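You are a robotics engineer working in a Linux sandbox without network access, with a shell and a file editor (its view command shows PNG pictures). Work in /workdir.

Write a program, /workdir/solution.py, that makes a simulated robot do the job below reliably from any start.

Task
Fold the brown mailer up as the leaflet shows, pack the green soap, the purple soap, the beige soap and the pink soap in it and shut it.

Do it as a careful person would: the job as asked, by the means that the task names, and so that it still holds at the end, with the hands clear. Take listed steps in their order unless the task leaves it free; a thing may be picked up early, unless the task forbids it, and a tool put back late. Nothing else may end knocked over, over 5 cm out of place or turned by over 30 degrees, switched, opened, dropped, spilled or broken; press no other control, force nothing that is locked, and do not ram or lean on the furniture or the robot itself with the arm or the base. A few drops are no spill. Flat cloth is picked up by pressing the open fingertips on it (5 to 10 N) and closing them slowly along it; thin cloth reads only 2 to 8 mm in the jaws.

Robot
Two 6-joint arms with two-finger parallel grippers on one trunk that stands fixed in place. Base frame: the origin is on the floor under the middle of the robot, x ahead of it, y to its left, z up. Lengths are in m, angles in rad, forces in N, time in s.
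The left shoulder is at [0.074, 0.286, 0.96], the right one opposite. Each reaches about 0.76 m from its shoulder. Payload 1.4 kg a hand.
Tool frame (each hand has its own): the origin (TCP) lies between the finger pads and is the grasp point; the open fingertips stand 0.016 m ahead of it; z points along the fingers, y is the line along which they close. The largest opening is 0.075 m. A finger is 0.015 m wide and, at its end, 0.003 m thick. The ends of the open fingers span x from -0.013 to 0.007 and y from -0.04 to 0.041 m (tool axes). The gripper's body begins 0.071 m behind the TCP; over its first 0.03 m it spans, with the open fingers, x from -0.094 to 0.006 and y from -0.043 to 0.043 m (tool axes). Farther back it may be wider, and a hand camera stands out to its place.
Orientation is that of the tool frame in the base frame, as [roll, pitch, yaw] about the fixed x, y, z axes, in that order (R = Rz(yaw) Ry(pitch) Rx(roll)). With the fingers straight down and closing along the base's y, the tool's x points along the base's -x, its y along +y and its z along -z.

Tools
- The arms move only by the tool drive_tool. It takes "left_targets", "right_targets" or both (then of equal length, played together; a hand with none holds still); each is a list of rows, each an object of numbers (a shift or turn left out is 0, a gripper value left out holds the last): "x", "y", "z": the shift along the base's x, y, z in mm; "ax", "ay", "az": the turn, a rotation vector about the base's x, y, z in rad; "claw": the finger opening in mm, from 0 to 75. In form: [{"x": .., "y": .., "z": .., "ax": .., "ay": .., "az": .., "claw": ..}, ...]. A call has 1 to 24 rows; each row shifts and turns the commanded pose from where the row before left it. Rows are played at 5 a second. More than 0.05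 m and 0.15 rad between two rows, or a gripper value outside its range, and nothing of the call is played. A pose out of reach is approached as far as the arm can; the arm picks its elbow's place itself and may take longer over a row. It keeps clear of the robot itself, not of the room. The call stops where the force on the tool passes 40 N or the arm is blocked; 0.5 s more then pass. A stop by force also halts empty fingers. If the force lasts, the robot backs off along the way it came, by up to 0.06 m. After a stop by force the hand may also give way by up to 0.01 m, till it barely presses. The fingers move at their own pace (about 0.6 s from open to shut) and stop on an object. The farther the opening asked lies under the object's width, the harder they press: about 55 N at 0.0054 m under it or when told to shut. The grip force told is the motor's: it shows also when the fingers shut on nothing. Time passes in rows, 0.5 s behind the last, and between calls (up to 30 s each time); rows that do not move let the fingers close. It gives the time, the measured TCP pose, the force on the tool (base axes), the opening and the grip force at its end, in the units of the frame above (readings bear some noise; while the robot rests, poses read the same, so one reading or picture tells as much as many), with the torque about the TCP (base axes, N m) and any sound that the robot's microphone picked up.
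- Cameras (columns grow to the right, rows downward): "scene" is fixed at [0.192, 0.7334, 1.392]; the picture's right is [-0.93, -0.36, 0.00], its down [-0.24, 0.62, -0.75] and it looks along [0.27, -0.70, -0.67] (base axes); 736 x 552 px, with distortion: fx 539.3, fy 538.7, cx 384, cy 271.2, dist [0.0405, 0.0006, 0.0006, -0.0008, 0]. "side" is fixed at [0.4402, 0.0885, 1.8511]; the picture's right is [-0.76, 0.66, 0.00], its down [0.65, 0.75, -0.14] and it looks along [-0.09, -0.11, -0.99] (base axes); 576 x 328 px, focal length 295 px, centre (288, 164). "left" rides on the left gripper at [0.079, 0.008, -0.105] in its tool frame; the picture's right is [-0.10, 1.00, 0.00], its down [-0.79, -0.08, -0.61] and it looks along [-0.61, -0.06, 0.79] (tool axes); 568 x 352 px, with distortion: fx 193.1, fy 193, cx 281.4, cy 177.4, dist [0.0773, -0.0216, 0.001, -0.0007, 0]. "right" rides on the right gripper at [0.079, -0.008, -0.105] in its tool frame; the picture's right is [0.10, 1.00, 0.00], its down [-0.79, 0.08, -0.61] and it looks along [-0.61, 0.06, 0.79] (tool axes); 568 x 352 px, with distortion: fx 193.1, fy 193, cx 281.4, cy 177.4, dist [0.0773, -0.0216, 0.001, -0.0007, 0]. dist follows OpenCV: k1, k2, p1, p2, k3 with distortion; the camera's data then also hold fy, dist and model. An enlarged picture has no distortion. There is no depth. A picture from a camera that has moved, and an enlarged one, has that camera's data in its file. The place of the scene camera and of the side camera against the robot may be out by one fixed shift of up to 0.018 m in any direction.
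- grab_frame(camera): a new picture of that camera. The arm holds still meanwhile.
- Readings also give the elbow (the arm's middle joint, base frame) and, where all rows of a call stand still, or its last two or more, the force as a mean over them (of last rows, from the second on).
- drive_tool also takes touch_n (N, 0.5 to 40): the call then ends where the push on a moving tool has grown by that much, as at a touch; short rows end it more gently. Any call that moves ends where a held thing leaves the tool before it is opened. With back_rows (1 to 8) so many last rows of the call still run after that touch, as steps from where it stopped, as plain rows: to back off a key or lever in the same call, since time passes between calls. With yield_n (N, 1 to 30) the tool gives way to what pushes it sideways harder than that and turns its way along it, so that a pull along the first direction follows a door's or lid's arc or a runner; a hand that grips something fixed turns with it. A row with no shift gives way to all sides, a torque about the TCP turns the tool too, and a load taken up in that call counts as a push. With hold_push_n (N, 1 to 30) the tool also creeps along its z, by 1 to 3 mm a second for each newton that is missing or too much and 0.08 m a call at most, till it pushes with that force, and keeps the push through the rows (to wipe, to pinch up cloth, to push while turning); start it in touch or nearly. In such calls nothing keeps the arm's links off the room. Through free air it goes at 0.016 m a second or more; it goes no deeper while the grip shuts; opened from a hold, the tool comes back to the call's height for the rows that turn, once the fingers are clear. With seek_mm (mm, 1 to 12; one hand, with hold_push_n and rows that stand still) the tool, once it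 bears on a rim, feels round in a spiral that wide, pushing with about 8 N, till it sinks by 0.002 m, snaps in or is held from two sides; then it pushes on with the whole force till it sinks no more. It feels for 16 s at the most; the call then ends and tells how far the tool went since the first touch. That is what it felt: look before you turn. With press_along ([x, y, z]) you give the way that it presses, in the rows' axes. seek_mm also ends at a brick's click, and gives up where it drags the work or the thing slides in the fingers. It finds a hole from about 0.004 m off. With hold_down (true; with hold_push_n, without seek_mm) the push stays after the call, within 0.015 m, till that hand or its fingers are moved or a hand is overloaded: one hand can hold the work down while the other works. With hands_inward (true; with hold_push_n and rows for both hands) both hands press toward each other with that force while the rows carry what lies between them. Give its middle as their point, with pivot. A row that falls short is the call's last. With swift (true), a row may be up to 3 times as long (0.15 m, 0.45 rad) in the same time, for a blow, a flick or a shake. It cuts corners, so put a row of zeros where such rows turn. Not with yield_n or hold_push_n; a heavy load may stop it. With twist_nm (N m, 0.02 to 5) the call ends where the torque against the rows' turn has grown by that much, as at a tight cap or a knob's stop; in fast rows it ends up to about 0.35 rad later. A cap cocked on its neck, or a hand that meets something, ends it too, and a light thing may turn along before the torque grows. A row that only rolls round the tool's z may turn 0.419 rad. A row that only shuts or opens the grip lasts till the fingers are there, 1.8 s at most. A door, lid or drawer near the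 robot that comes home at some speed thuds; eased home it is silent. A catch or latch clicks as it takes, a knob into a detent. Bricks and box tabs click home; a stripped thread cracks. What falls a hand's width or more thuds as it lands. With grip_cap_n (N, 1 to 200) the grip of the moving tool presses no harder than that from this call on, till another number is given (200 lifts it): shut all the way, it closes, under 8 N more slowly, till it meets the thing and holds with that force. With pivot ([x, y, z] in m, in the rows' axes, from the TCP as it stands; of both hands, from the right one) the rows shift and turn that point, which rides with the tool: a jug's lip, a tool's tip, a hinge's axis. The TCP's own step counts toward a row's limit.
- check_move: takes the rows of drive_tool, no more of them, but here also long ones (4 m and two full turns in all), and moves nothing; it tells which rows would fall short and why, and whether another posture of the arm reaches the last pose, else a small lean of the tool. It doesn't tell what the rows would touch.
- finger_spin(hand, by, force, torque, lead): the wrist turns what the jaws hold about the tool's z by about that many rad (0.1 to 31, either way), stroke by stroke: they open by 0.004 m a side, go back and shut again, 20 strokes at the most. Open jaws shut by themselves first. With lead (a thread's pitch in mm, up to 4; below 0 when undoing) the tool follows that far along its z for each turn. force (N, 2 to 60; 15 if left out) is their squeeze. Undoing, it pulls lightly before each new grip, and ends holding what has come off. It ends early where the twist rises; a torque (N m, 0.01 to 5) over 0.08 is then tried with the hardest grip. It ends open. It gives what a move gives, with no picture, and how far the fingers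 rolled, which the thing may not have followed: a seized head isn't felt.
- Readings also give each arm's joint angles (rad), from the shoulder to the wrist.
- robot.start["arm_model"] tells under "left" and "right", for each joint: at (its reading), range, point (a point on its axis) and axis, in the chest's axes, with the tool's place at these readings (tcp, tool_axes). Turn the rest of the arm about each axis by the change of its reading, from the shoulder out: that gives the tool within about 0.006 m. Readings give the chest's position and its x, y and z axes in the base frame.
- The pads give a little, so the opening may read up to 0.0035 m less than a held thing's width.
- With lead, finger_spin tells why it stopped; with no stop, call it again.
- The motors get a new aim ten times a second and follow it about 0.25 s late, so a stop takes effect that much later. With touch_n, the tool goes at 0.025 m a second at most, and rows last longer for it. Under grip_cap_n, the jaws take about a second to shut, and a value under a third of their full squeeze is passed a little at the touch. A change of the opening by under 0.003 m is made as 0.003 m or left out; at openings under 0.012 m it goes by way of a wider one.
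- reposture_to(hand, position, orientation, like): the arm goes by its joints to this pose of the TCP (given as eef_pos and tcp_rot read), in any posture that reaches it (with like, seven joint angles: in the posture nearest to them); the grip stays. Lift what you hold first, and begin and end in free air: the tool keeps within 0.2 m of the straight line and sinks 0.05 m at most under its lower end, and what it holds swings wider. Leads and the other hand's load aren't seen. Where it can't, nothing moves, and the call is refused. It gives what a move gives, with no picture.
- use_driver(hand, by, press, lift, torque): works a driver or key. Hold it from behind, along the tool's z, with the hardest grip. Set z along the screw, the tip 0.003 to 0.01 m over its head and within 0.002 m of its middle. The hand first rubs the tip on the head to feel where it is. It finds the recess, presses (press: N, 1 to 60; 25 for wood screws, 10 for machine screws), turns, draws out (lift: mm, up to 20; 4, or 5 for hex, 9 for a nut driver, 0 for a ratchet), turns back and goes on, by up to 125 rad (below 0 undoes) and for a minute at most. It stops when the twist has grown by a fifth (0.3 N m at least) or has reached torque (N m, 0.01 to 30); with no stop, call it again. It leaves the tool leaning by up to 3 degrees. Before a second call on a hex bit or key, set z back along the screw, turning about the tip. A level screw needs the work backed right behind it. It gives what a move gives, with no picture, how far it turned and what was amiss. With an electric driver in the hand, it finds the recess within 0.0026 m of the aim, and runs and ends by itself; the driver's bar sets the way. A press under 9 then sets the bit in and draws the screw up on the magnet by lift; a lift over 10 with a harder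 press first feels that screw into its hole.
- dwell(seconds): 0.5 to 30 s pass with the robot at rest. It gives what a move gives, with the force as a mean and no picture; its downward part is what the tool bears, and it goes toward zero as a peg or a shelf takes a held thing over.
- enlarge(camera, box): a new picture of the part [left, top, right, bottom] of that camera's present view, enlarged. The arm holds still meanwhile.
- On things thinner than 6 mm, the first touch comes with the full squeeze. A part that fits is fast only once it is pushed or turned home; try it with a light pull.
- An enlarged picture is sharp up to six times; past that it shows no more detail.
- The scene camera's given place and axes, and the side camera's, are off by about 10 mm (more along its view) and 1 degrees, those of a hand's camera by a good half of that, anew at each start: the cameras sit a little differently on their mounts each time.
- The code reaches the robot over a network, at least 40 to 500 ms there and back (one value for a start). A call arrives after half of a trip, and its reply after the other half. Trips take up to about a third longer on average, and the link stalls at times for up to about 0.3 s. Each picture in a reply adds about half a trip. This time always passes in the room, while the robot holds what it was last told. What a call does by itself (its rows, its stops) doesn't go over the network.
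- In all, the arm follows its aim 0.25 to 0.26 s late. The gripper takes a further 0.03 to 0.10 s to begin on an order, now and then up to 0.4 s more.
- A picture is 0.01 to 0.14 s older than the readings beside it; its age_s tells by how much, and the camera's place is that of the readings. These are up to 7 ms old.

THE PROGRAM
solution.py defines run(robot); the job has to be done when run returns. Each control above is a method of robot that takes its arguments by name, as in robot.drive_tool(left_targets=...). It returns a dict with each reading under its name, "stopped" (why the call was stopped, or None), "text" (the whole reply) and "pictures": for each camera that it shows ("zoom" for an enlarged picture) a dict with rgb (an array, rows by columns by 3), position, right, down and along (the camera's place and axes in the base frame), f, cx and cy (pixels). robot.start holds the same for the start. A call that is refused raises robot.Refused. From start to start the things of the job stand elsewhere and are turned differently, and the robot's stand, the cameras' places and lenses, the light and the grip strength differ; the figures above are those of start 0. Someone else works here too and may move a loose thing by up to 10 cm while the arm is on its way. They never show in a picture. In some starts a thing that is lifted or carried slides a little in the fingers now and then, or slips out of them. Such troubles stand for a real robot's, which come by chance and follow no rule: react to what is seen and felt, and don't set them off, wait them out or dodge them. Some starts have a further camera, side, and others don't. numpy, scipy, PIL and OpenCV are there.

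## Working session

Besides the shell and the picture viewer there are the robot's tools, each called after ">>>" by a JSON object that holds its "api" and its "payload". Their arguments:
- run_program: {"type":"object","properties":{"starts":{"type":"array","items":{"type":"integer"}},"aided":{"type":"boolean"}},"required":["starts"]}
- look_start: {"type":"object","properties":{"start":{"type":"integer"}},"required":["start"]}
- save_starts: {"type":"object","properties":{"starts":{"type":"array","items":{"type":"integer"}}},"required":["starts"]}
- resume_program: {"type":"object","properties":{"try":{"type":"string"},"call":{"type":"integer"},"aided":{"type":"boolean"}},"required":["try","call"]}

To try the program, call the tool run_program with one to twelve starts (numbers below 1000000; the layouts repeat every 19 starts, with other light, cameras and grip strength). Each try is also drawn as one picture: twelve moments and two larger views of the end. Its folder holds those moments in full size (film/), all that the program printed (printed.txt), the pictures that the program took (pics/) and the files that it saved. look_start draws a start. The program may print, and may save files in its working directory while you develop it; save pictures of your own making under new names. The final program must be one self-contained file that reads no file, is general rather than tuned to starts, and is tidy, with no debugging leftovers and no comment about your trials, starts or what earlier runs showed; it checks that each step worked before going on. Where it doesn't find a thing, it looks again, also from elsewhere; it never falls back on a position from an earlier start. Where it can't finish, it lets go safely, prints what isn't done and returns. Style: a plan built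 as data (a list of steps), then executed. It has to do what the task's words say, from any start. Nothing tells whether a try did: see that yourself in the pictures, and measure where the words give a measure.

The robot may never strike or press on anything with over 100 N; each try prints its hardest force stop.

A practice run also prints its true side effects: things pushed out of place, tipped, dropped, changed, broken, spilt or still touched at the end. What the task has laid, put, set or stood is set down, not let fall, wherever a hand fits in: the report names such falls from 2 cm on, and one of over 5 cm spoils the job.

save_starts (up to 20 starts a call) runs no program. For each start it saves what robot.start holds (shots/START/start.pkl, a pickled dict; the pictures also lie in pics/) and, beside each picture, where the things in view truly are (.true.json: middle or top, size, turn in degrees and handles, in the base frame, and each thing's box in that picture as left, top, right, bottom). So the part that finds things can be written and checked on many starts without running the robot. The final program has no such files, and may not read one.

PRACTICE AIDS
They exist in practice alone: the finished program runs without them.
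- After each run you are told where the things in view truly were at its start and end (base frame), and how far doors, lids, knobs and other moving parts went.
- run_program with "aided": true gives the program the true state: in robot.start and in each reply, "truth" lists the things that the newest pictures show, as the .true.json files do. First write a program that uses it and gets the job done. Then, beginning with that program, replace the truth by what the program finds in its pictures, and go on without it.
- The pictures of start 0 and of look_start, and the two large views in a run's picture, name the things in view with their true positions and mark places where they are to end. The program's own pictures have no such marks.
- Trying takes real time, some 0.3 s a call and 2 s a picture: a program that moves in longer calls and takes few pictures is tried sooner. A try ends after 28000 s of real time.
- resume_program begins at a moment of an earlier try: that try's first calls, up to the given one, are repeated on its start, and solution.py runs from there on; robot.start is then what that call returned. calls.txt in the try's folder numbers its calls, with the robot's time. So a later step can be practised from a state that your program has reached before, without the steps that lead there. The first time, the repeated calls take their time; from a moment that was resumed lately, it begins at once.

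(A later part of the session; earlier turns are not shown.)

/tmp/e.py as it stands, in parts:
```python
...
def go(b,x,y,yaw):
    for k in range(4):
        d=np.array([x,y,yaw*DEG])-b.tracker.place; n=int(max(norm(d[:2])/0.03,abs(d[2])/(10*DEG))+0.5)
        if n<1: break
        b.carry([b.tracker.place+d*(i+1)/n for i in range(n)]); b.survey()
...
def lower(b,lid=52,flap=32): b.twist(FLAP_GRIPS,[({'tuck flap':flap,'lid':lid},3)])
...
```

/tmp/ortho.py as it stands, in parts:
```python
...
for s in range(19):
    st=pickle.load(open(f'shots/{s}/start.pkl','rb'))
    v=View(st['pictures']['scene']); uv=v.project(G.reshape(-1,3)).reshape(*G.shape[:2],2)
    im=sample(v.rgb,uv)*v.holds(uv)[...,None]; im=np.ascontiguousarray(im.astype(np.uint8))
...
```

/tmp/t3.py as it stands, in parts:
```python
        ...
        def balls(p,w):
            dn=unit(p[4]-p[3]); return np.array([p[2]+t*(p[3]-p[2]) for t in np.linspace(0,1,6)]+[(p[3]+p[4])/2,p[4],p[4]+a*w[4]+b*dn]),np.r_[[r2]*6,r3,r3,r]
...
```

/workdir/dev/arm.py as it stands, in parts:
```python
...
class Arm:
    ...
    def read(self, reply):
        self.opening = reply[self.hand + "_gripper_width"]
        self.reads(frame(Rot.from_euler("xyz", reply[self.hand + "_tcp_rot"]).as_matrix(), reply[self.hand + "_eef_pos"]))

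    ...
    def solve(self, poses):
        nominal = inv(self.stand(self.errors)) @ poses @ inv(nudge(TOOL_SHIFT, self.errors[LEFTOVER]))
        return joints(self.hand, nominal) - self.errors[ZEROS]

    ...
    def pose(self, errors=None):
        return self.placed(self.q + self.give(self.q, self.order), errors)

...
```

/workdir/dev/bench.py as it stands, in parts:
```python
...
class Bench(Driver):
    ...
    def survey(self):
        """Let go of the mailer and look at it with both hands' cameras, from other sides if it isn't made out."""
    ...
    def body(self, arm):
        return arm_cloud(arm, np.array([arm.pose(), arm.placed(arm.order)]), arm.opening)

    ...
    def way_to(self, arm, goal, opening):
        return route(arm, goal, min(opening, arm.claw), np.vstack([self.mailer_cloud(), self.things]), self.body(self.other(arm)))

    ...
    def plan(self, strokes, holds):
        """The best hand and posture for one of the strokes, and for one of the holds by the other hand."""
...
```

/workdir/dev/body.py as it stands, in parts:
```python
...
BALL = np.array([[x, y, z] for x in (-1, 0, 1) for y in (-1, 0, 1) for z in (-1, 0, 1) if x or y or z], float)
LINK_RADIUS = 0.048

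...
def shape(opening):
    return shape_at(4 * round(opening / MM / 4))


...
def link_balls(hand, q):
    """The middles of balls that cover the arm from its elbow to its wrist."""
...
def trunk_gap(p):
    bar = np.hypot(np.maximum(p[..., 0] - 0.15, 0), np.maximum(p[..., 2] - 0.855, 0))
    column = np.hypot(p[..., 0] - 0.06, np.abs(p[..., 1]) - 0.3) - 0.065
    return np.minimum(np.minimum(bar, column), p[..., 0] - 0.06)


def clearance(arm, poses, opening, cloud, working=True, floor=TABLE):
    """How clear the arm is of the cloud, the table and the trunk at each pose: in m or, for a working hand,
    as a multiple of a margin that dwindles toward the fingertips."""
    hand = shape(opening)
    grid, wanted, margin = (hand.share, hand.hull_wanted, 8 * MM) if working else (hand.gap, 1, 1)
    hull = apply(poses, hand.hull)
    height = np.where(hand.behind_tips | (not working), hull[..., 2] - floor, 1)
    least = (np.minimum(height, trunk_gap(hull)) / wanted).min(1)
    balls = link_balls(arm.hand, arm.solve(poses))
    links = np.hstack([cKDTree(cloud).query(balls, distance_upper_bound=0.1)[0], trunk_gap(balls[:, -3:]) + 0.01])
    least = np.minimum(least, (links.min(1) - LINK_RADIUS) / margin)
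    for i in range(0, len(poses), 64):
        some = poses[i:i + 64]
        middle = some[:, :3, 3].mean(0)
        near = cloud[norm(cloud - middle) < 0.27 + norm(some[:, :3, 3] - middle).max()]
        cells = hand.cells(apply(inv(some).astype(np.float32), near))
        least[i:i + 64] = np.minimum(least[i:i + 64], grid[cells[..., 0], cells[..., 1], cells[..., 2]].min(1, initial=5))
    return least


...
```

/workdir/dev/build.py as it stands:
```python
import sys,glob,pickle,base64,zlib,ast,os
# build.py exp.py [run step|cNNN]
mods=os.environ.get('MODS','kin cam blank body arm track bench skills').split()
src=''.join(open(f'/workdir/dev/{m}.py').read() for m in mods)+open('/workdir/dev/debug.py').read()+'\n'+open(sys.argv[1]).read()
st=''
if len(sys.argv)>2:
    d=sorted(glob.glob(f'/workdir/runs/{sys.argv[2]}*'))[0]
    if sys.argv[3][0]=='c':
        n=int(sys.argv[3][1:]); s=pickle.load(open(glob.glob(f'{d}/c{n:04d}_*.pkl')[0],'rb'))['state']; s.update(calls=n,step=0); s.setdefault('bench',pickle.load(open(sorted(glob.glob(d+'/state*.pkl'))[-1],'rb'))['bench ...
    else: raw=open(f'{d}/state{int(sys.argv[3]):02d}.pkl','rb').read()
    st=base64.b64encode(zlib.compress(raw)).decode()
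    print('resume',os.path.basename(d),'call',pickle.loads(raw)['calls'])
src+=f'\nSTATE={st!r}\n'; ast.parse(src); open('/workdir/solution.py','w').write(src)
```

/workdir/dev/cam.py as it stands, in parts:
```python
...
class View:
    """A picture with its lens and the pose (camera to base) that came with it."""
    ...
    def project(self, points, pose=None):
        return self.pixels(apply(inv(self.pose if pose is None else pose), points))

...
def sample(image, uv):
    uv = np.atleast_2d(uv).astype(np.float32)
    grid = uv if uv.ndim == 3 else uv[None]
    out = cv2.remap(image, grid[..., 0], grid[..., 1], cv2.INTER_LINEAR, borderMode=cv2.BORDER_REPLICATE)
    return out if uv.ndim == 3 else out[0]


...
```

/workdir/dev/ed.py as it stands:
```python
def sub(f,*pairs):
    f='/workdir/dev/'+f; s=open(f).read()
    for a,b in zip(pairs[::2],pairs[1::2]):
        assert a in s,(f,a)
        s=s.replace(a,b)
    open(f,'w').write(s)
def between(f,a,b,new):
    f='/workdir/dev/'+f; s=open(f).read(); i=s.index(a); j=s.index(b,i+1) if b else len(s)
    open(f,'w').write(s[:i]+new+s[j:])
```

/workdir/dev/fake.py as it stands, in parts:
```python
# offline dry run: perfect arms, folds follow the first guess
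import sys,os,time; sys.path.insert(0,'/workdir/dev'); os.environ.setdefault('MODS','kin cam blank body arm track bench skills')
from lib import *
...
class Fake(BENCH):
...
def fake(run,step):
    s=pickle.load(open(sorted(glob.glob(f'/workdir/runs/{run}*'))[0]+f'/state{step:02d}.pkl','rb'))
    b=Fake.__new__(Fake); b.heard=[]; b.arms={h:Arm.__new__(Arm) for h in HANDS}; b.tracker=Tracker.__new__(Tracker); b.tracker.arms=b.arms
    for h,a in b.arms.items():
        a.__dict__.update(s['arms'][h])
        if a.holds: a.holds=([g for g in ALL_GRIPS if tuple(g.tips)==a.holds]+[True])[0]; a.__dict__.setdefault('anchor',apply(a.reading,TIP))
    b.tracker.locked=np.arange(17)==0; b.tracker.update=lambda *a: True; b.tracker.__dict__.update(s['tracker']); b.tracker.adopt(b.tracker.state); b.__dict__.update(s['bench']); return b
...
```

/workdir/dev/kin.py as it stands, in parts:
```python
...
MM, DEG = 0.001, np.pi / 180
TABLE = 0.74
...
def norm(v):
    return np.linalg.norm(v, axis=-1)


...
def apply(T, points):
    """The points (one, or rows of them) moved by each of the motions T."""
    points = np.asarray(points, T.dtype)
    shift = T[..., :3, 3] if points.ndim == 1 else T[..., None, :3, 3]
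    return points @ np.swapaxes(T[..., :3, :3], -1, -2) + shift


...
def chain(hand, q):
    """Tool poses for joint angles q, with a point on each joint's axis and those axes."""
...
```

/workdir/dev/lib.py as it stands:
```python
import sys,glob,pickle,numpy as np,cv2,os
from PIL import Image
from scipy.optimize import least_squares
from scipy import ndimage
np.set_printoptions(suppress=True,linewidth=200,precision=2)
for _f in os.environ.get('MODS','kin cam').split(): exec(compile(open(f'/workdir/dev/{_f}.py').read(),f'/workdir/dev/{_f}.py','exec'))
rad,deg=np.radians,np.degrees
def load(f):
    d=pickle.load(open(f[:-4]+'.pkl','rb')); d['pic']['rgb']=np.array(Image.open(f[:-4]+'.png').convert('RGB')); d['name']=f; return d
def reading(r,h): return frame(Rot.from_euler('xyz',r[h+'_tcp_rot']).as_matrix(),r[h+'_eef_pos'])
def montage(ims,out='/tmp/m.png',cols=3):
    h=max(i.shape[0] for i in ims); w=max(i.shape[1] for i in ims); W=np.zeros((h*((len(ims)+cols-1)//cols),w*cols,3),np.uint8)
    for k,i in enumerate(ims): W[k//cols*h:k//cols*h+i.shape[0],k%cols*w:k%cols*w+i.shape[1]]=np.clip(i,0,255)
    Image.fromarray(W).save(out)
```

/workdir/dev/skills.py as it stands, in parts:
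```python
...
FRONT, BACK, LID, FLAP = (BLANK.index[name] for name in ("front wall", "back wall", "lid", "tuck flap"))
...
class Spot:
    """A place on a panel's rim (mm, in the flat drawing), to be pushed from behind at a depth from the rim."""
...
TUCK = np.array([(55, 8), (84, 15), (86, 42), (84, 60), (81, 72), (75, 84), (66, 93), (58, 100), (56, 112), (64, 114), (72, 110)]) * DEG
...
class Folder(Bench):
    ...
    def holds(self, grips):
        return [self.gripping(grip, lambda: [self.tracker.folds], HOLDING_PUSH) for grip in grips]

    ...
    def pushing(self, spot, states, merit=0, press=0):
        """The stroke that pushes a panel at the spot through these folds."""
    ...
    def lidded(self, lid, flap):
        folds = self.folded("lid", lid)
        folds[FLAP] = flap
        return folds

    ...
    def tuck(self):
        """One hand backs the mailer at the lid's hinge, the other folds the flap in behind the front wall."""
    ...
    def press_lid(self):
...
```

```bash
cd /workdir; tail -4 runs/059_start11/calls.txt | cut -c1-400; grep -l "meet the other" runs/*/printed.txt; cat > /tmp/f.py <<'EOF'
exec(open('/workdir/dev/fake.py').read())
b=fake('055',9)
L,R=b.arms['left'],b.arms['right']
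_t=Fake.travel
def travel(self,arm,goal,op):
    if arm is R:
        way=np.array(self.way_to(arm,goal,op)); body=self.body(L)
        print(len(way)); print(clearance(arm,way,0,body,False,0)/MM)
        bl=link_balls('left',L.q)
        for p in way[-25::6]:
            br=link_balls('right',R.solve(p)); d=norm(br[:,None]-bl); print(p[:3,3]/MM,d.min()/MM,np.unravel_index(d.argmin(),d.shape), 'cam',norm(apply(p,[.087,0,-.12])-apply(L.pose(),[.087,0,-.12]))/MM, cKDTree(apply(L.pose(),shape(0).skin)).query(apply(p,shape(0).skin))[0].min()/MM)
        print('L',L.q,L.pose()[:3,3]/MM,'\n',chain('left',L.q)[1]/MM,'\nR',R.solve(goal),'\n',chain('right',R.solve(goal))[1]/MM)
    _t(self,arm,goal,op)
Fake.travel=travel
b.tuck()
EOF
python3 /tmp/f.py 2>&1 | tail -40
```

```text
667 1021.5 s grab_frame
668 1027.5 s drive_tool
669 1028.5 s reposture_to
670 1029.4 s reposture_to
runs/018_start11/printed.txt
runs/022_start11/printed.txt
runs/023_start11/printed.txt
runs/059_start11/printed.txt
   l s3.4 z[ 4 -2 -9] x[-7 -7 -2] at[-20  63  41]
   r s3.9 z[-2  5 -8] x[10  1 -2] at[ 20 -24 170]
49
[40.  40.  40.  40.  40.  40.  40.  40.  40.  40.  40.  40.  40.  40.  40.  40.  40.  40.  40.  40.  40.  40.  40.  40.  40.  40.  40.  40.  40.  40.  40.  40.  40.  40.  40.  40.  40.  40.  40.
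 40.  40.  40.  40.  40.  37.4 30.5 26.9 26.2 25.8]
[405.6 -62.1 899.1] 219.84889361773529 (np.int64(7), np.int64(5)) cam 357.2804422530521 111.85894806769892
[420.7 -51.7 911.9] 192.3578923526046 (np.int64(7), np.int64(4)) cam 354.55013269539467 109.62310852624455
[419.1 -28.1 926.4] 166.7156918489053 (np.int64(7), np.int64(3)) cam 346.00662626288926 100.5885881870792
[398.4   5.7 935.2] 142.43999055160393 (np.int64(7), np.int64(2)) cam 331.7650340015411 95.79116044475259
[373.3  39.4 947. ] 125.33371212381608 (np.int64(7), np.int64(1)) cam 318.55423794399 98.30471092142946
L [-0.4  1.1  0.9  1.2 -0.4  0.5] [472.   89.  797.1] 
 [[  60.   300.   960. ]
 [  78.6  292.7  960. ]
 [ 296.5  207.4 1082.2]
 [ 526.6  117.3 1031.6]
 [ 525.   117.9  957.6]
 [ 525.   117.9  957.6]] 
R [ 1.   0.4  1.6  0.7 -0.3 -0.7] 
 [[  60.  -300.   960. ]
 [  71.  -283.3  960. ]
 [ 131.5 -192.  1200.2]
 [ 268.5   14.8 1154.6]
 [ 287.2   43.  1088.8]
 [ 287.2   43.  1088.8]]
```

View /workdir/runs/059_start11/film.png

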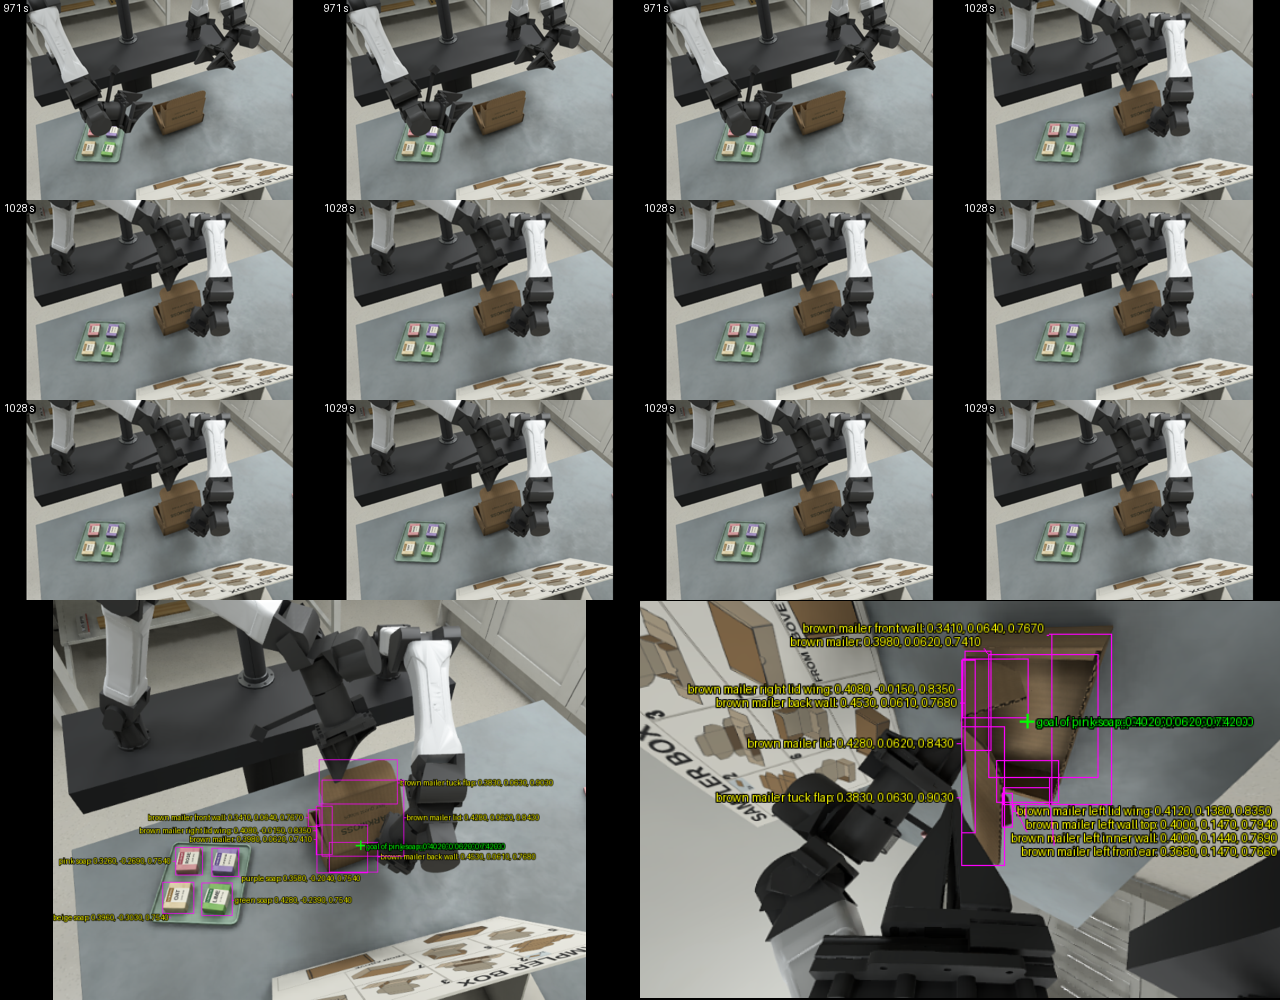

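```bash
cd /workdir; cat > /tmp/p.py <<'EOF'
exec(open('dev/ed.py').read())
sub('body.py',"LINK_RADIUS = 0.048","LINK_RADIUS = 0.072","trunk_gap(balls[:, -3:]) + 0.01","trunk_gap(balls[:, -3:]) + 0.034")
EOF
python3 /tmp/p.py
cat > /tmp/f.py <<'EOF'
exec(open('/workdir/dev/fake.py').read())
b=fake('055',8); b.quiet=True
b.tracker.folds[LID]=28*DEG; b.tracker.folds[FLAP]=2*DEG
rest=b.tracker.folds.copy()
keys = [rest] + [b.lidded(max(lid, rest[LID]), max(flap, rest[FLAP] + min(flap, 15 * DEG))) for lid, flap in TUCK]
for x,y in ((.34,0.05),(.40,0.05),(.46,0.05),(.34,0.15),(.40,0.15),(.46,0.15),(.36,0.24),(.44,0.24)):
    o=f'{x} {y}:'
    for yaw in (0,-22,-45,-67,-90,-112,-135,-157,-180):
        b.tracker.place[:]=x,y,yaw*DEG
        try:
            w,h=b.plan([b.pushing(Spot(0, 264.6, 12), keys)],[b.pushing(Spot(0, 108.3), [rest])]); o+=f'  {yaw}:{w.arm.hand[0]}{w.score:.1f}/{h.score:.1f}'
        except Trouble: o+=f'  {yaw}:   -    '
    print(o)
EOF
time python3 /tmp/f.py 2>&1 | tail -40
```

```text
0.34 0.05:  0:r3.9/4.2  -22:r3.8/4.2  -45:r3.2/4.2  -67:r2.7/4.1  -90:l2.6/3.9  -112:l2.3/4.2  -135:l3.7/4.2  -157:l3.8/4.2  -180:l3.9/4.2
0.4 0.05:  0:r4.0/4.2  -22:r4.0/4.2  -45:r3.8/4.1  -67:r3.4/4.1  -90:r3.4/3.5  -112:l3.4/4.1  -135:l3.9/4.2  -157:l4.0/4.2  -180:l4.0/4.2
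0.46 0.05:  0:r4.0/4.1  -22:r4.0/4.1  -45:r4.0/4.1  -67:r3.8/4.0  -90:r3.8/2.4  -112:l3.9/4.0  -135:l4.0/4.1  -157:l4.0/4.2  -180:l4.0/4.2
0.34 0.15:  0:r3.9/4.2  -22:r3.7/4.2  -45:r2.8/4.2  -67:r2.7/4.1  -90:l2.6/3.6  -112:l2.4/4.1  -135:l3.7/4.2  -157:l3.9/4.2  -180:l3.9/4.2
0.4 0.15:  0:r4.0/4.2  -22:r4.0/4.2  -45:r3.8/4.1  -67:r3.4/4.1  -90:r3.4/3.0  -112:l3.5/4.1  -135:l3.8/4.1  -157:l4.0/4.2  -180:l4.0/4.2
0.46 0.15:  0:r4.0/4.2  -22:r4.0/4.1  -45:r3.9/4.1  -67:r3.8/3.8  -90:r3.4/2.3  -112:l3.7/3.7  -135:l4.0/4.1  -157:l4.0/4.2  -180:l4.0/4.2
0.36 0.24:  0:r3.9/4.2  -22:r3.8/4.2  -45:r3.4/4.1  -67:r2.7/4.1  -90:   -      -112:l3.3/4.1  -135:l3.8/4.1  -157:l3.9/4.1  -180:l4.0/4.1
0.44 0.24:  0:r3.7/4.2  -22:r3.9/4.1  -45:r3.7/4.1  -67:r3.4/3.2  -90:r3.2/2.3  -112:   -      -135:l4.0/4.1  -157:l4.0/4.1  -180:l3.9/4.1
real	0m53.554s
user	0m51.166s
sys	0m0.243s
```

```bash
cd /workdir; (cat dev/e0.py; echo "STEPS=[0]*8+[(go,0.42,0.08,-40),(lower,58,0),(Folder.tuck,),(Folder.press_lid,)]") > /tmp/e.py; python3 dev/build.py /tmp/e.py 055 8
cat > /tmp/f.py <<'EOF'
exec(open('/workdir/dev/fake.py').read())
b=fake('055',8)
go(b,0.42,0.08,-40); lower(b,58,0); b.survey(); b.tuck(); b.survey(); b.press_lid()
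EOF
python3 /tmp/f.py 2>&1 | grep -v sight | tail
```

```text
resume 055_start11 call 645
   l s2.9 z[  1   0 -10] x[-10   0  -1] at[ 30 -56  29]
   l s3.0 z[  3   0 -10] x[-10   0  -3] at[  0  56 182]
   l s4.2 z[ 4 -4 -8] x[ 6 -6  6] at[-20  62  41]
   r s4.0 z[ 2  5 -8] x[-10   1  -2] at[ 20  -6 183]
   r s4.2 z[-2  4 -9] x[-9  3  3] at[ 20 -32  85]
```

>>> {"api": "resume_program", "payload": {"try": "055_start11", "call": 645, "aided": true}}

```text
start 11: the program ran to its end; ended at 1142 s after 109 calls; force stops 0; side effects: none; picture: runs/060_start11/film.png
truly, at the start (base frame, m): brown mailer middle [0.373, 0.154, 0.741], turned -109.0 degrees; green soap middle [0.428, -0.239, 0.754], turned 149.0 degrees; brown mailer inside top [0.377, 0.152, 0.742], turned -109.0 degrees; purple soap middle [0.358, -0.204, 0.754], turned 152.0 degrees; beige soap middle [0.396, -0.303, 0.754], turned 155.0 degrees; pink soap middle [0.326, -0.269, 0.754], turned 158.0 degrees; green soap tray middle [0.377, -0.254, 0.745], turned 154.0 degrees; brown mailer right front ear middle [0.261, 0.077, 0.741], turned to -0.0 degrees (shut 90.0, open 0.0); brown mailer right wall top middle [0.327, 0.019, 0.741], turned to 0.0 degrees (shut 90.0, open 0.0); brown mailer right inner wall middle [0.318, -0.008, 0.741], turned to 0.0 degrees (shut 90.0, open 0.0); brown mailer right outer wall middle [0.337, 0.046, 0.741], turned to -0.0 degrees (shut 90.0, open 0.0); brown mailer right back ear middle [0.415, 0.024, 0.741], turned to 0.0 degrees (shut 90.0, open 0.0); brown mailer front wall middle [0.295, 0.18, 0.741], turned to 0.0 degrees (shut 90.0, open 0.0); brown mailer back wall middle [0.451, 0.127, 0.741], turned to -0.0 degrees (shut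 90.0, open 0.0); brown mailer right lid wing middle [0.498, 0.009, 0.741], turned to 0.0 degrees (shut 90.0, open 0.0); brown mailer left front ear middle [0.332, 0.283, 0.741], turned to -0.0 degrees (shut 90.0, open 0.0)
truly, at the end (base frame, m): brown mailer middle [0.439, 0.142, 0.797], turned -18.0 degrees; green soap middle [0.428, -0.239, 0.754], turned 149.0 degrees; brown mailer inside top [0.439, 0.141, 0.801], turned -18.0 degrees; purple soap middle [0.358, -0.204, 0.754], turned 152.0 degrees; beige soap middle [0.396, -0.303, 0.754], turned 155.0 degrees; pink soap middle [0.326, -0.269, 0.754], turned 158.0 degrees; brown mailer left back ear middle [0.351, 0.146, 0.829], turned to 89.5 degrees (shut 90.0, open 0.0); brown mailer back wall middle [0.431, 0.117, 0.853], turned to 91.1 degrees (shut 90.0, open 0.0); brown mailer left inner wall middle [0.353, 0.142, 0.797], turned to 96.1 degrees (shut 90.0, open 0.0); brown mailer left outer wall middle [0.348, 0.145, 0.797], turned to 89.5 degrees (shut 90.0, open 0.0); brown mailer tuck flap middle [0.39, -0.005, 0.768], turned to -1.3 degrees (shut 90.0, open 0.0); brown mailer left wall top middle [0.342, 0.119, 0.797], turned to 83.7 degrees (shut 90.0, open 0.0); brown mailer front wall middle [0.431, 0.118, 0.741], turned to 90.2 degrees (shut 90.0, open 0.0); brown mailer lid middle [0.409, 0.052, 0.817], turned to 38.7 degrees (shut 90.0, open 0.0); brown mailer right lid wing middle [0.486, 0.038, 0.802], turned to 90.0 degrees (shut 90.0, open 0.0); brown mailer right inner wall middle [0.507, 0.09, 0.797], turned to 96.1 degrees (shut 90.0, open 0.0)
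truly, parts that move: brown mailer right front ear turns from 90 (shut) to 0 (open) degrees: -0 at the start, -0 to 89.5 on the way, 89.5 at the end; brown mailer right wall top turns from 90 (shut) to 0 (open) degrees: 0 at the start, 0 to 83.1 on the way, 83.1 at the end; brown mailer right inner wall turns from 90 (shut) to 0 (open) degrees: 0 at the start, 0 to 96.2 on the way, 96.1 at the end; brown mailer right outer wall turns from 90 (shut) to 0 (open) degrees: -0 at the start, -0 to 89.5 on the way, 89.5 at the end; brown mailer right back ear turns from 90 (shut) to 0 (open) degrees: 0 at the start, 0 to 89.5 on the way, 89.5 at the end; brown mailer front wall turns from 90 (shut) to 0 (open) degrees: 0 at the start, 0 to 90.2 on the way, 90.2 at the end; brown mailer back wall turns from 90 (shut) to 0 (open) degrees: -0 at the start, -0 to 91.5 on the way, 91.1 at the end; brown mailer right lid wing turns from 90 (shut) to 0 (open) degrees: 0 at the start, 0 to 90.1 on the way, 90 at the end
2.3  5.4 -8.1] w0.0 g40 F[ 0.7 -4.7  5.5] lid=32(49) M(421, 84, 752, -38, 11) est[424.9  86.6 -38.1]
  c701 probe [84. 15.] miss[ 1.4 -0.9 -0.6] holder[-2.2 -1.  -0. ] tip[ 22.3 -90.6  61.2] z[ 2.3  5.4 -8.1] w0.0 g40 F[ 0.6 -2.3  5.3] lid=32(39) M(445, 126, 797, -36, 90) est[424.9  86.6 -38.1]
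  c705 probe [86. 42.] miss[ 0.2  0.  -0.4] holder[-2.4 -1.  -0. ] tip[ 20.  -85.2  40.1] z[ 2.2  5.4 -8.1] w0.0 g39 F[ 0.2 -2.4  2.2] M(448, 135, 798, -35, 90) est[424.9  86.6 -38.1]
  c709 probe [84. 60.] miss[1.5 2.  2. ] holder[-2.5 -0.6 -0. ] tip[ 19.2 -76.6  38.9] z[ 2.2  5.5 -8. ] w0.0 g40 F[-0.4  1.8 -6. ] lid=32(40) M(444, 135, 801, -31, 94) est[424.9  86.6 -38.1]
  c713 probe [81. 72.] miss[8.2 7.6 9.5] holder[-2.6 -0.6 -0. ] tip[ 21.6 -62.6  49.2] z[ 2.3  5.8 -7.8] w0.0 g40 F[-0.   2.4 -6.7] lid=32(42) M(443, 137, 800, -28, 93) est[424.9  86.6 -38.1]
  c717 probe [75. 84.] miss[-3.2 -0.7 -1.7] holder[-2.9 -0.6 -0. ] tip[ 16.6 -71.2  46.9] z[ 2.2  5.3 -8.2] w0.0 g40 F[ 0.1  2.5 -6.3] lid=32(38) M(441, 137, 802, -26, 96) est[424.9  86.6 -38.1]
  c721 probe [66. 93.] miss[-1.   1.1  0. ] holder[-3.2 -0.9 -0. ] tip[ 18.2 -62.   65.8] z[ 2.2  5.4 -8.1] w0.0 g40 F[ 0.  -5.3  6.4] M(441, 141, 798, -23, 90) est[424.9  86.6 -38.1]
  c725 probe [ 58. 100.] miss[-1.4  2.2  0.9] holder[-3.4 -0.9 -0. ] tip[ 17.  -55.   80.5] z[ 2.2  5.5 -8.1] w0.0 g40 F[ 0.5  0.7 -3.9] M(441, 140, 798, -23, 91) est[424.9  86.6 -38.1]
  c729 probe [ 56. 112.] miss[-1.3  1.3 -0.9] holder[-3.7 -0.8 -0. ] tip[ 17.5 -48.1  79.1] z[ 2.2  5.4 -8.1] w0.0 g40 F[ 0.2 -4.3  4.7]
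  c733 probe [ 64. 114.] miss[-5.  -3.2 -4.7] holder[-3.9 -0.8 -0. ] tip[ 16.6 -56.4  60.9] z[ 2.2  5.2 -8.3] w0.0 g40 F[ 0.3  0.3 -2.8] M(439, 139, 801, -24, 95) est[424.9  86.6 -38.1]
  c737 probe [ 72. 110.] miss[7.8 5.9 7.9] holder[-3.4  0.2 -0. ] tip[ 21.4 -45.2  58.1] z[ 2.3  5.7 -7.9] w0.0 g40 F[-1.3 -1.3 -3.3] lid=32(46) tf=-1(-6) M(439, 142, 798, -18, 90) est[424.9  86.6 -38.1]
  c740 probe off tip[ 14.6 -68.4  75.3] z[ 2.3  5.4 -8.1] w0.0 g40 F[-0.1 -3.   3.2] lid=32(39) tf=-1(-1)
  c747 survey 0.27 d0.4 lid=72(39) tf=102(-1) M(439, 142, 797, -18, 90) est[424.9  86.6 -38.1]
  c750 survey 0.35 d0.1
  c754 survey 0.39 d0.0
Traceback (most recent call last):
  File "solution.py", line 1635, in run
    if step[0].__name__ not in NO_SURVEY: b.survey()
  File "solution.py", line 999, in survey
    raise Trouble("the mailer can't be made out")
<run_path>.Trouble: the mailer can't be made out
== end c754 t1141 real191
```

```bash
cd /workdir; cat > /tmp/s.py <<'EOF'
import json,cv2,numpy as np
out=[]
for s in range(19):
    im=cv2.imread(f'shots/{s}/pics/000_scene.png'); t=json.load(open(f'shots/{s}/pics/000_scene.true.json'))['things']
    b=[x['box'] for x in t if x['name']=='green soap tray']
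    n=sum('soap' in x['name'] and 'tray' not in x['name'] for x in t)
    if not b: print(s,'no tray',n); out.append(np.zeros((200,250,3),np.uint8)); continue
    b=b[0]; cx,cy=(b[0]+b[2])//2,(b[1]+b[3])//2; h=int(max(b[2]-b[0],(b[3]-b[1])*1.25)*0.6)
    c=cv2.getRectSubPix(im,(2*h,int(1.6*h)),(cx,cy)); c=cv2.resize(c,(250,200),interpolation=cv2.INTER_CUBIC); cv2.putText(c,f'{s} n{n} w{2*h}',(3,14),0,0.5,(0,0,255),1); out.append(c)
out.append(np.zeros((200,250,3),np.uint8))
cv2.imwrite('/tmp/m.png',np.vstack([np.hstack(out[i:i+5]) for i in range(0,20,5)]))
EOF
python3 /tmp/s.py
```

```text
0 no tray 4
1 no tray 4
3 no tray 4
4 no tray 4
6 no tray 4
7 no tray 4
9 no tray 4
10 no tray 4
13 no tray 4
15 no tray 4
16 no tray 4
18 no tray 4
```

View /tmp/m.png

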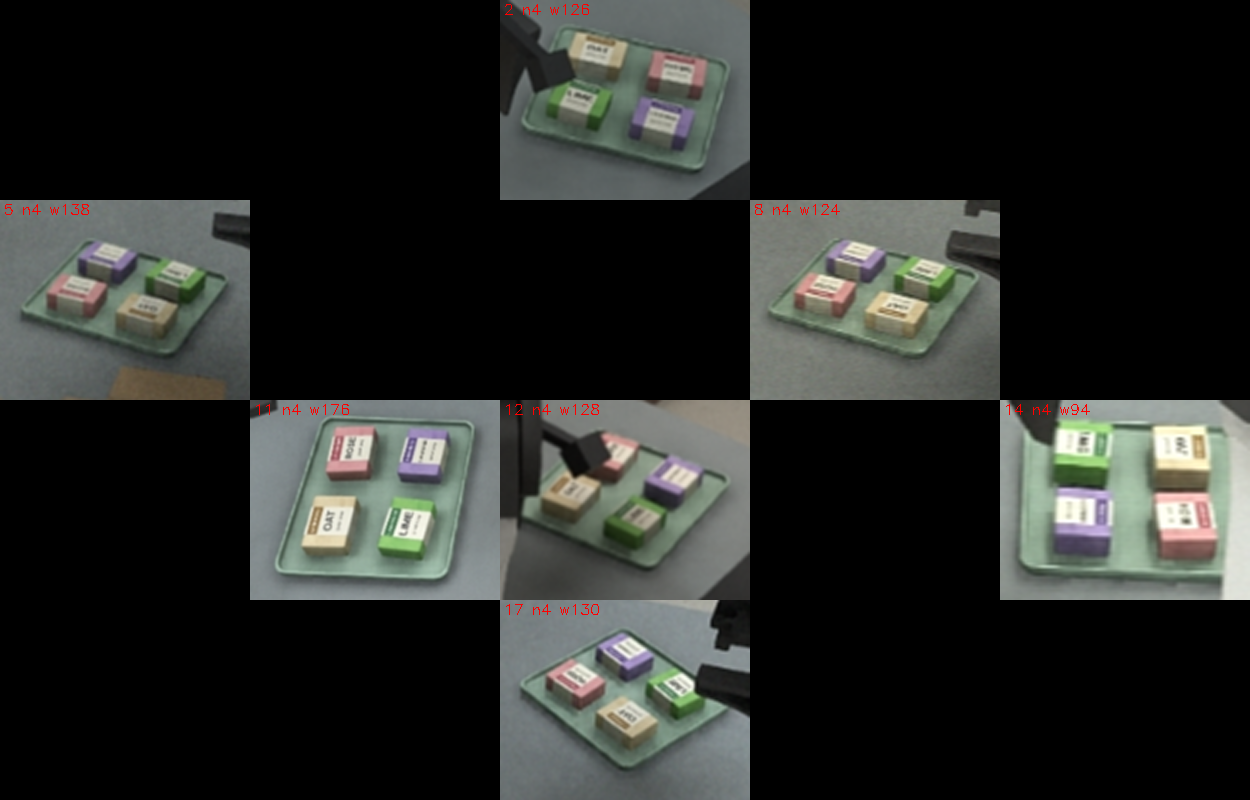

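```bash
cd /workdir; cat /tmp/ortho.py; cat dev/lib.py; cat > /tmp/s.py <<'EOF'
import sys,os; sys.path.insert(0,'/workdir/dev'); os.environ.setdefault('MODS','kin cam blank body arm track bench skills')
from lib import *
out=[]
for s in range(19):
    st=pickle.load(open(f'shots/{s}/start.pkl','rb')); v=View(st['pictures']['scene'])
    X,Y=np.meshgrid(np.arange(0.9,0.08,-0.004),np.arange(0.7,-0.55,-0.004),indexing='ij')
    uv=v.project(np.dstack([X,Y,0*X+TABLE]).reshape(-1,3)).reshape(*X.shape,2)
    im=(sample(v.rgb,uv)*v.holds(uv)[...,None]).astype(np.uint8)[...,::-1].copy()
    for x in (0.2,0.4,0.6):
        for y in (-0.4,-0.2,0,0.2,0.4): cv2.circle(im,(int((0.7-y)/0.004),int((0.9-x)/0.004)),1,(0,255,255) if y else (255,0,0),-1)
    cv2.putText(im,f'{s} '+str(np.round(v.pose[:3,3],1))+('S' if 'side' in st['pictures'] else ''),(3,14),0,0.45,(0,0,255),1); out.append(im)
out.append(0*im)
cv2.imwrite('/tmp/m.png',np.vstack([np.hstack(out[i:i+5]) for i in range(0,20,5)]))
EOF
python3 /tmp/s.py
```

```text
import sys; sys.path.insert(0,'/workdir/dev')
from lib import *
ims=[]
xs=np.arange(1.0,0.05,-0.004); ys=np.arange(0.75,-0.55,-0.004)
G=np.stack(np.meshgrid(xs,ys,[TABLE],indexing='ij'),-1)[:,:,0]
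for s in range(19):
    st=pickle.load(open(f'shots/{s}/start.pkl','rb'))
    v=View(st['pictures']['scene']); uv=v.project(G.reshape(-1,3)).reshape(*G.shape[:2],2)
    im=sample(v.rgb,uv)*v.holds(uv)[...,None]; im=np.ascontiguousarray(im.astype(np.uint8))
    for x in np.arange(0.1,1,0.1): cv2.line(im,(0,int((1-x)/.004)),(400,int((1-x)/.004)),(255,255,0) if abs(x-0.4)<.01 else (90,90,160),1)
    for y in np.arange(-0.5,0.75,0.1): cv2.line(im,(int((0.75-y)/.004),0),(int((0.75-y)/.004),400),(255,255,0) if abs(y)<.01 else (90,90,160),1)
    cv2.putText(im,str(s),(3,15),0,0.6,(255,0,0),2); ims.append(im)
montage(ims,cols=4)
import sys,glob,pickle,numpy as np,cv2,os
from PIL import Image
from scipy.optimize import least_squares
from scipy import ndimage
np.set_printoptions(suppress=True,linewidth=200,precision=2)
for _f in os.environ.get('MODS','kin cam').split(): exec(compile(open(f'/workdir/dev/{_f}.py').read(),f'/workdir/dev/{_f}.py','exec'))
rad,deg=np.radians,np.degrees
def load(f):
    d=pickle.load(open(f[:-4]+'.pkl','rb')); d['pic']['rgb']=np.array(Image.open(f[:-4]+'.png').convert('RGB')); d['name']=f; return d
def reading(r,h): return frame(Rot.from_euler('xyz',r[h+'_tcp_rot']).as_matrix(),r[h+'_eef_pos'])
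def montage(ims,out='/tmp/m.png',cols=3):
    h=max(i.shape[0] for i in ims); w=max(i.shape[1] for i in ims); W=np.zeros((h*((len(ims)+cols-1)//cols),w*cols,3),np.uint8)
    for k,i in enumerate(ims): W[k//cols*h:k//cols*h+i.shape[0],k%cols*w:k%cols*w+i.shape[1]]=np.clip(i,0,255)
    Image.fromarray(W).save(out)
```

View /tmp/m.png

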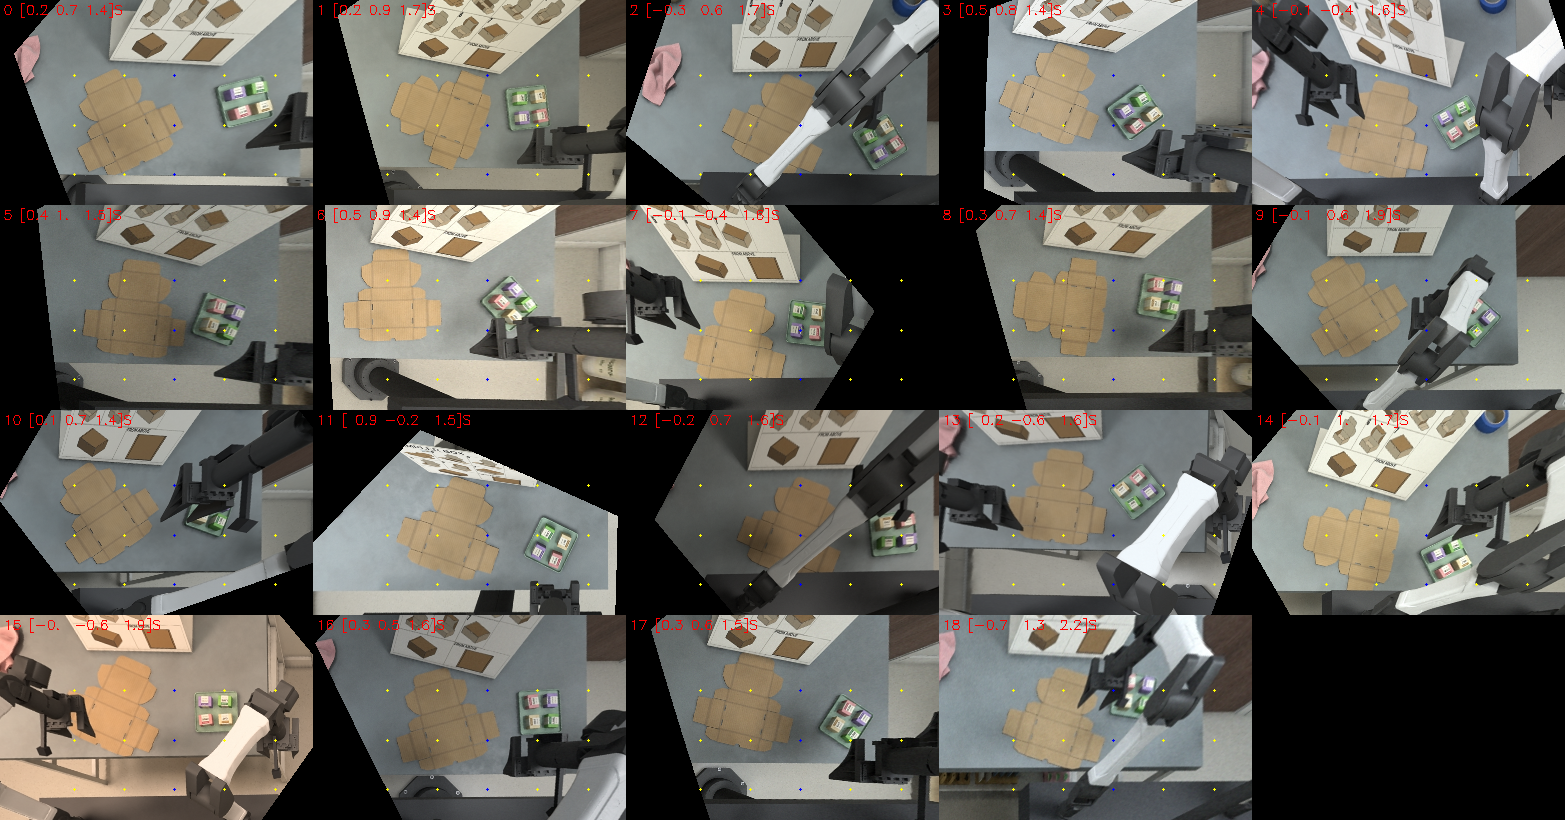

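```bash
cd /workdir; cat > /tmp/s.py <<'EOF'
import sys,os,json; sys.path.insert(0,'/workdir/dev'); os.environ.setdefault('MODS','kin cam blank body arm track bench skills')
from lib import *
res={}; ims=[]
for s in range(19):
    st=pickle.load(open(f'shots/{s}/start.pkl','rb'))
    for cam in ('left','right'):
        v=View(st['pictures'][cam]); th=json.load(open(f'shots/{s}/pics/000_{cam}.true.json'))['things']
        so=[t for t in th if t['name'].endswith('soap')]
        if len(so)>=3:
            b=np.array([t['box'] for t in so]); c=((b[:,:2].min(0)+b[:,2:].max(0))/2); h=(b[:,2:].max(0)-b[:,:2].min(0)).max()*0.9
            im=cv2.resize(cv2.getRectSubPix(v.rgb.astype(np.uint8),(int(2*h),int(1.6*h)),tuple(c)),(300,240),interpolation=cv2.INTER_CUBIC); cv2.putText(im,f'{s}{cam[0]} w{2*h:.0f}',(3,14),0,0.5,(255,0,0),1); ims.append(im)
print(len(ims)); montage(ims[:15],cols=5)
EOF
python3 /tmp/s.py
```

```text
Traceback (most recent call last):
  File "/tmp/s.py", line 10, in <module>
    b=np.array([t['box'] for t in so]); c=((b[:,:2].min(0)+b[:,2:].max(0))/2); h=(b[:,2:].max(0)-b[:,:2].min(0)).max()*0.9
                ~^^^^^^^
KeyError: 'box'
```

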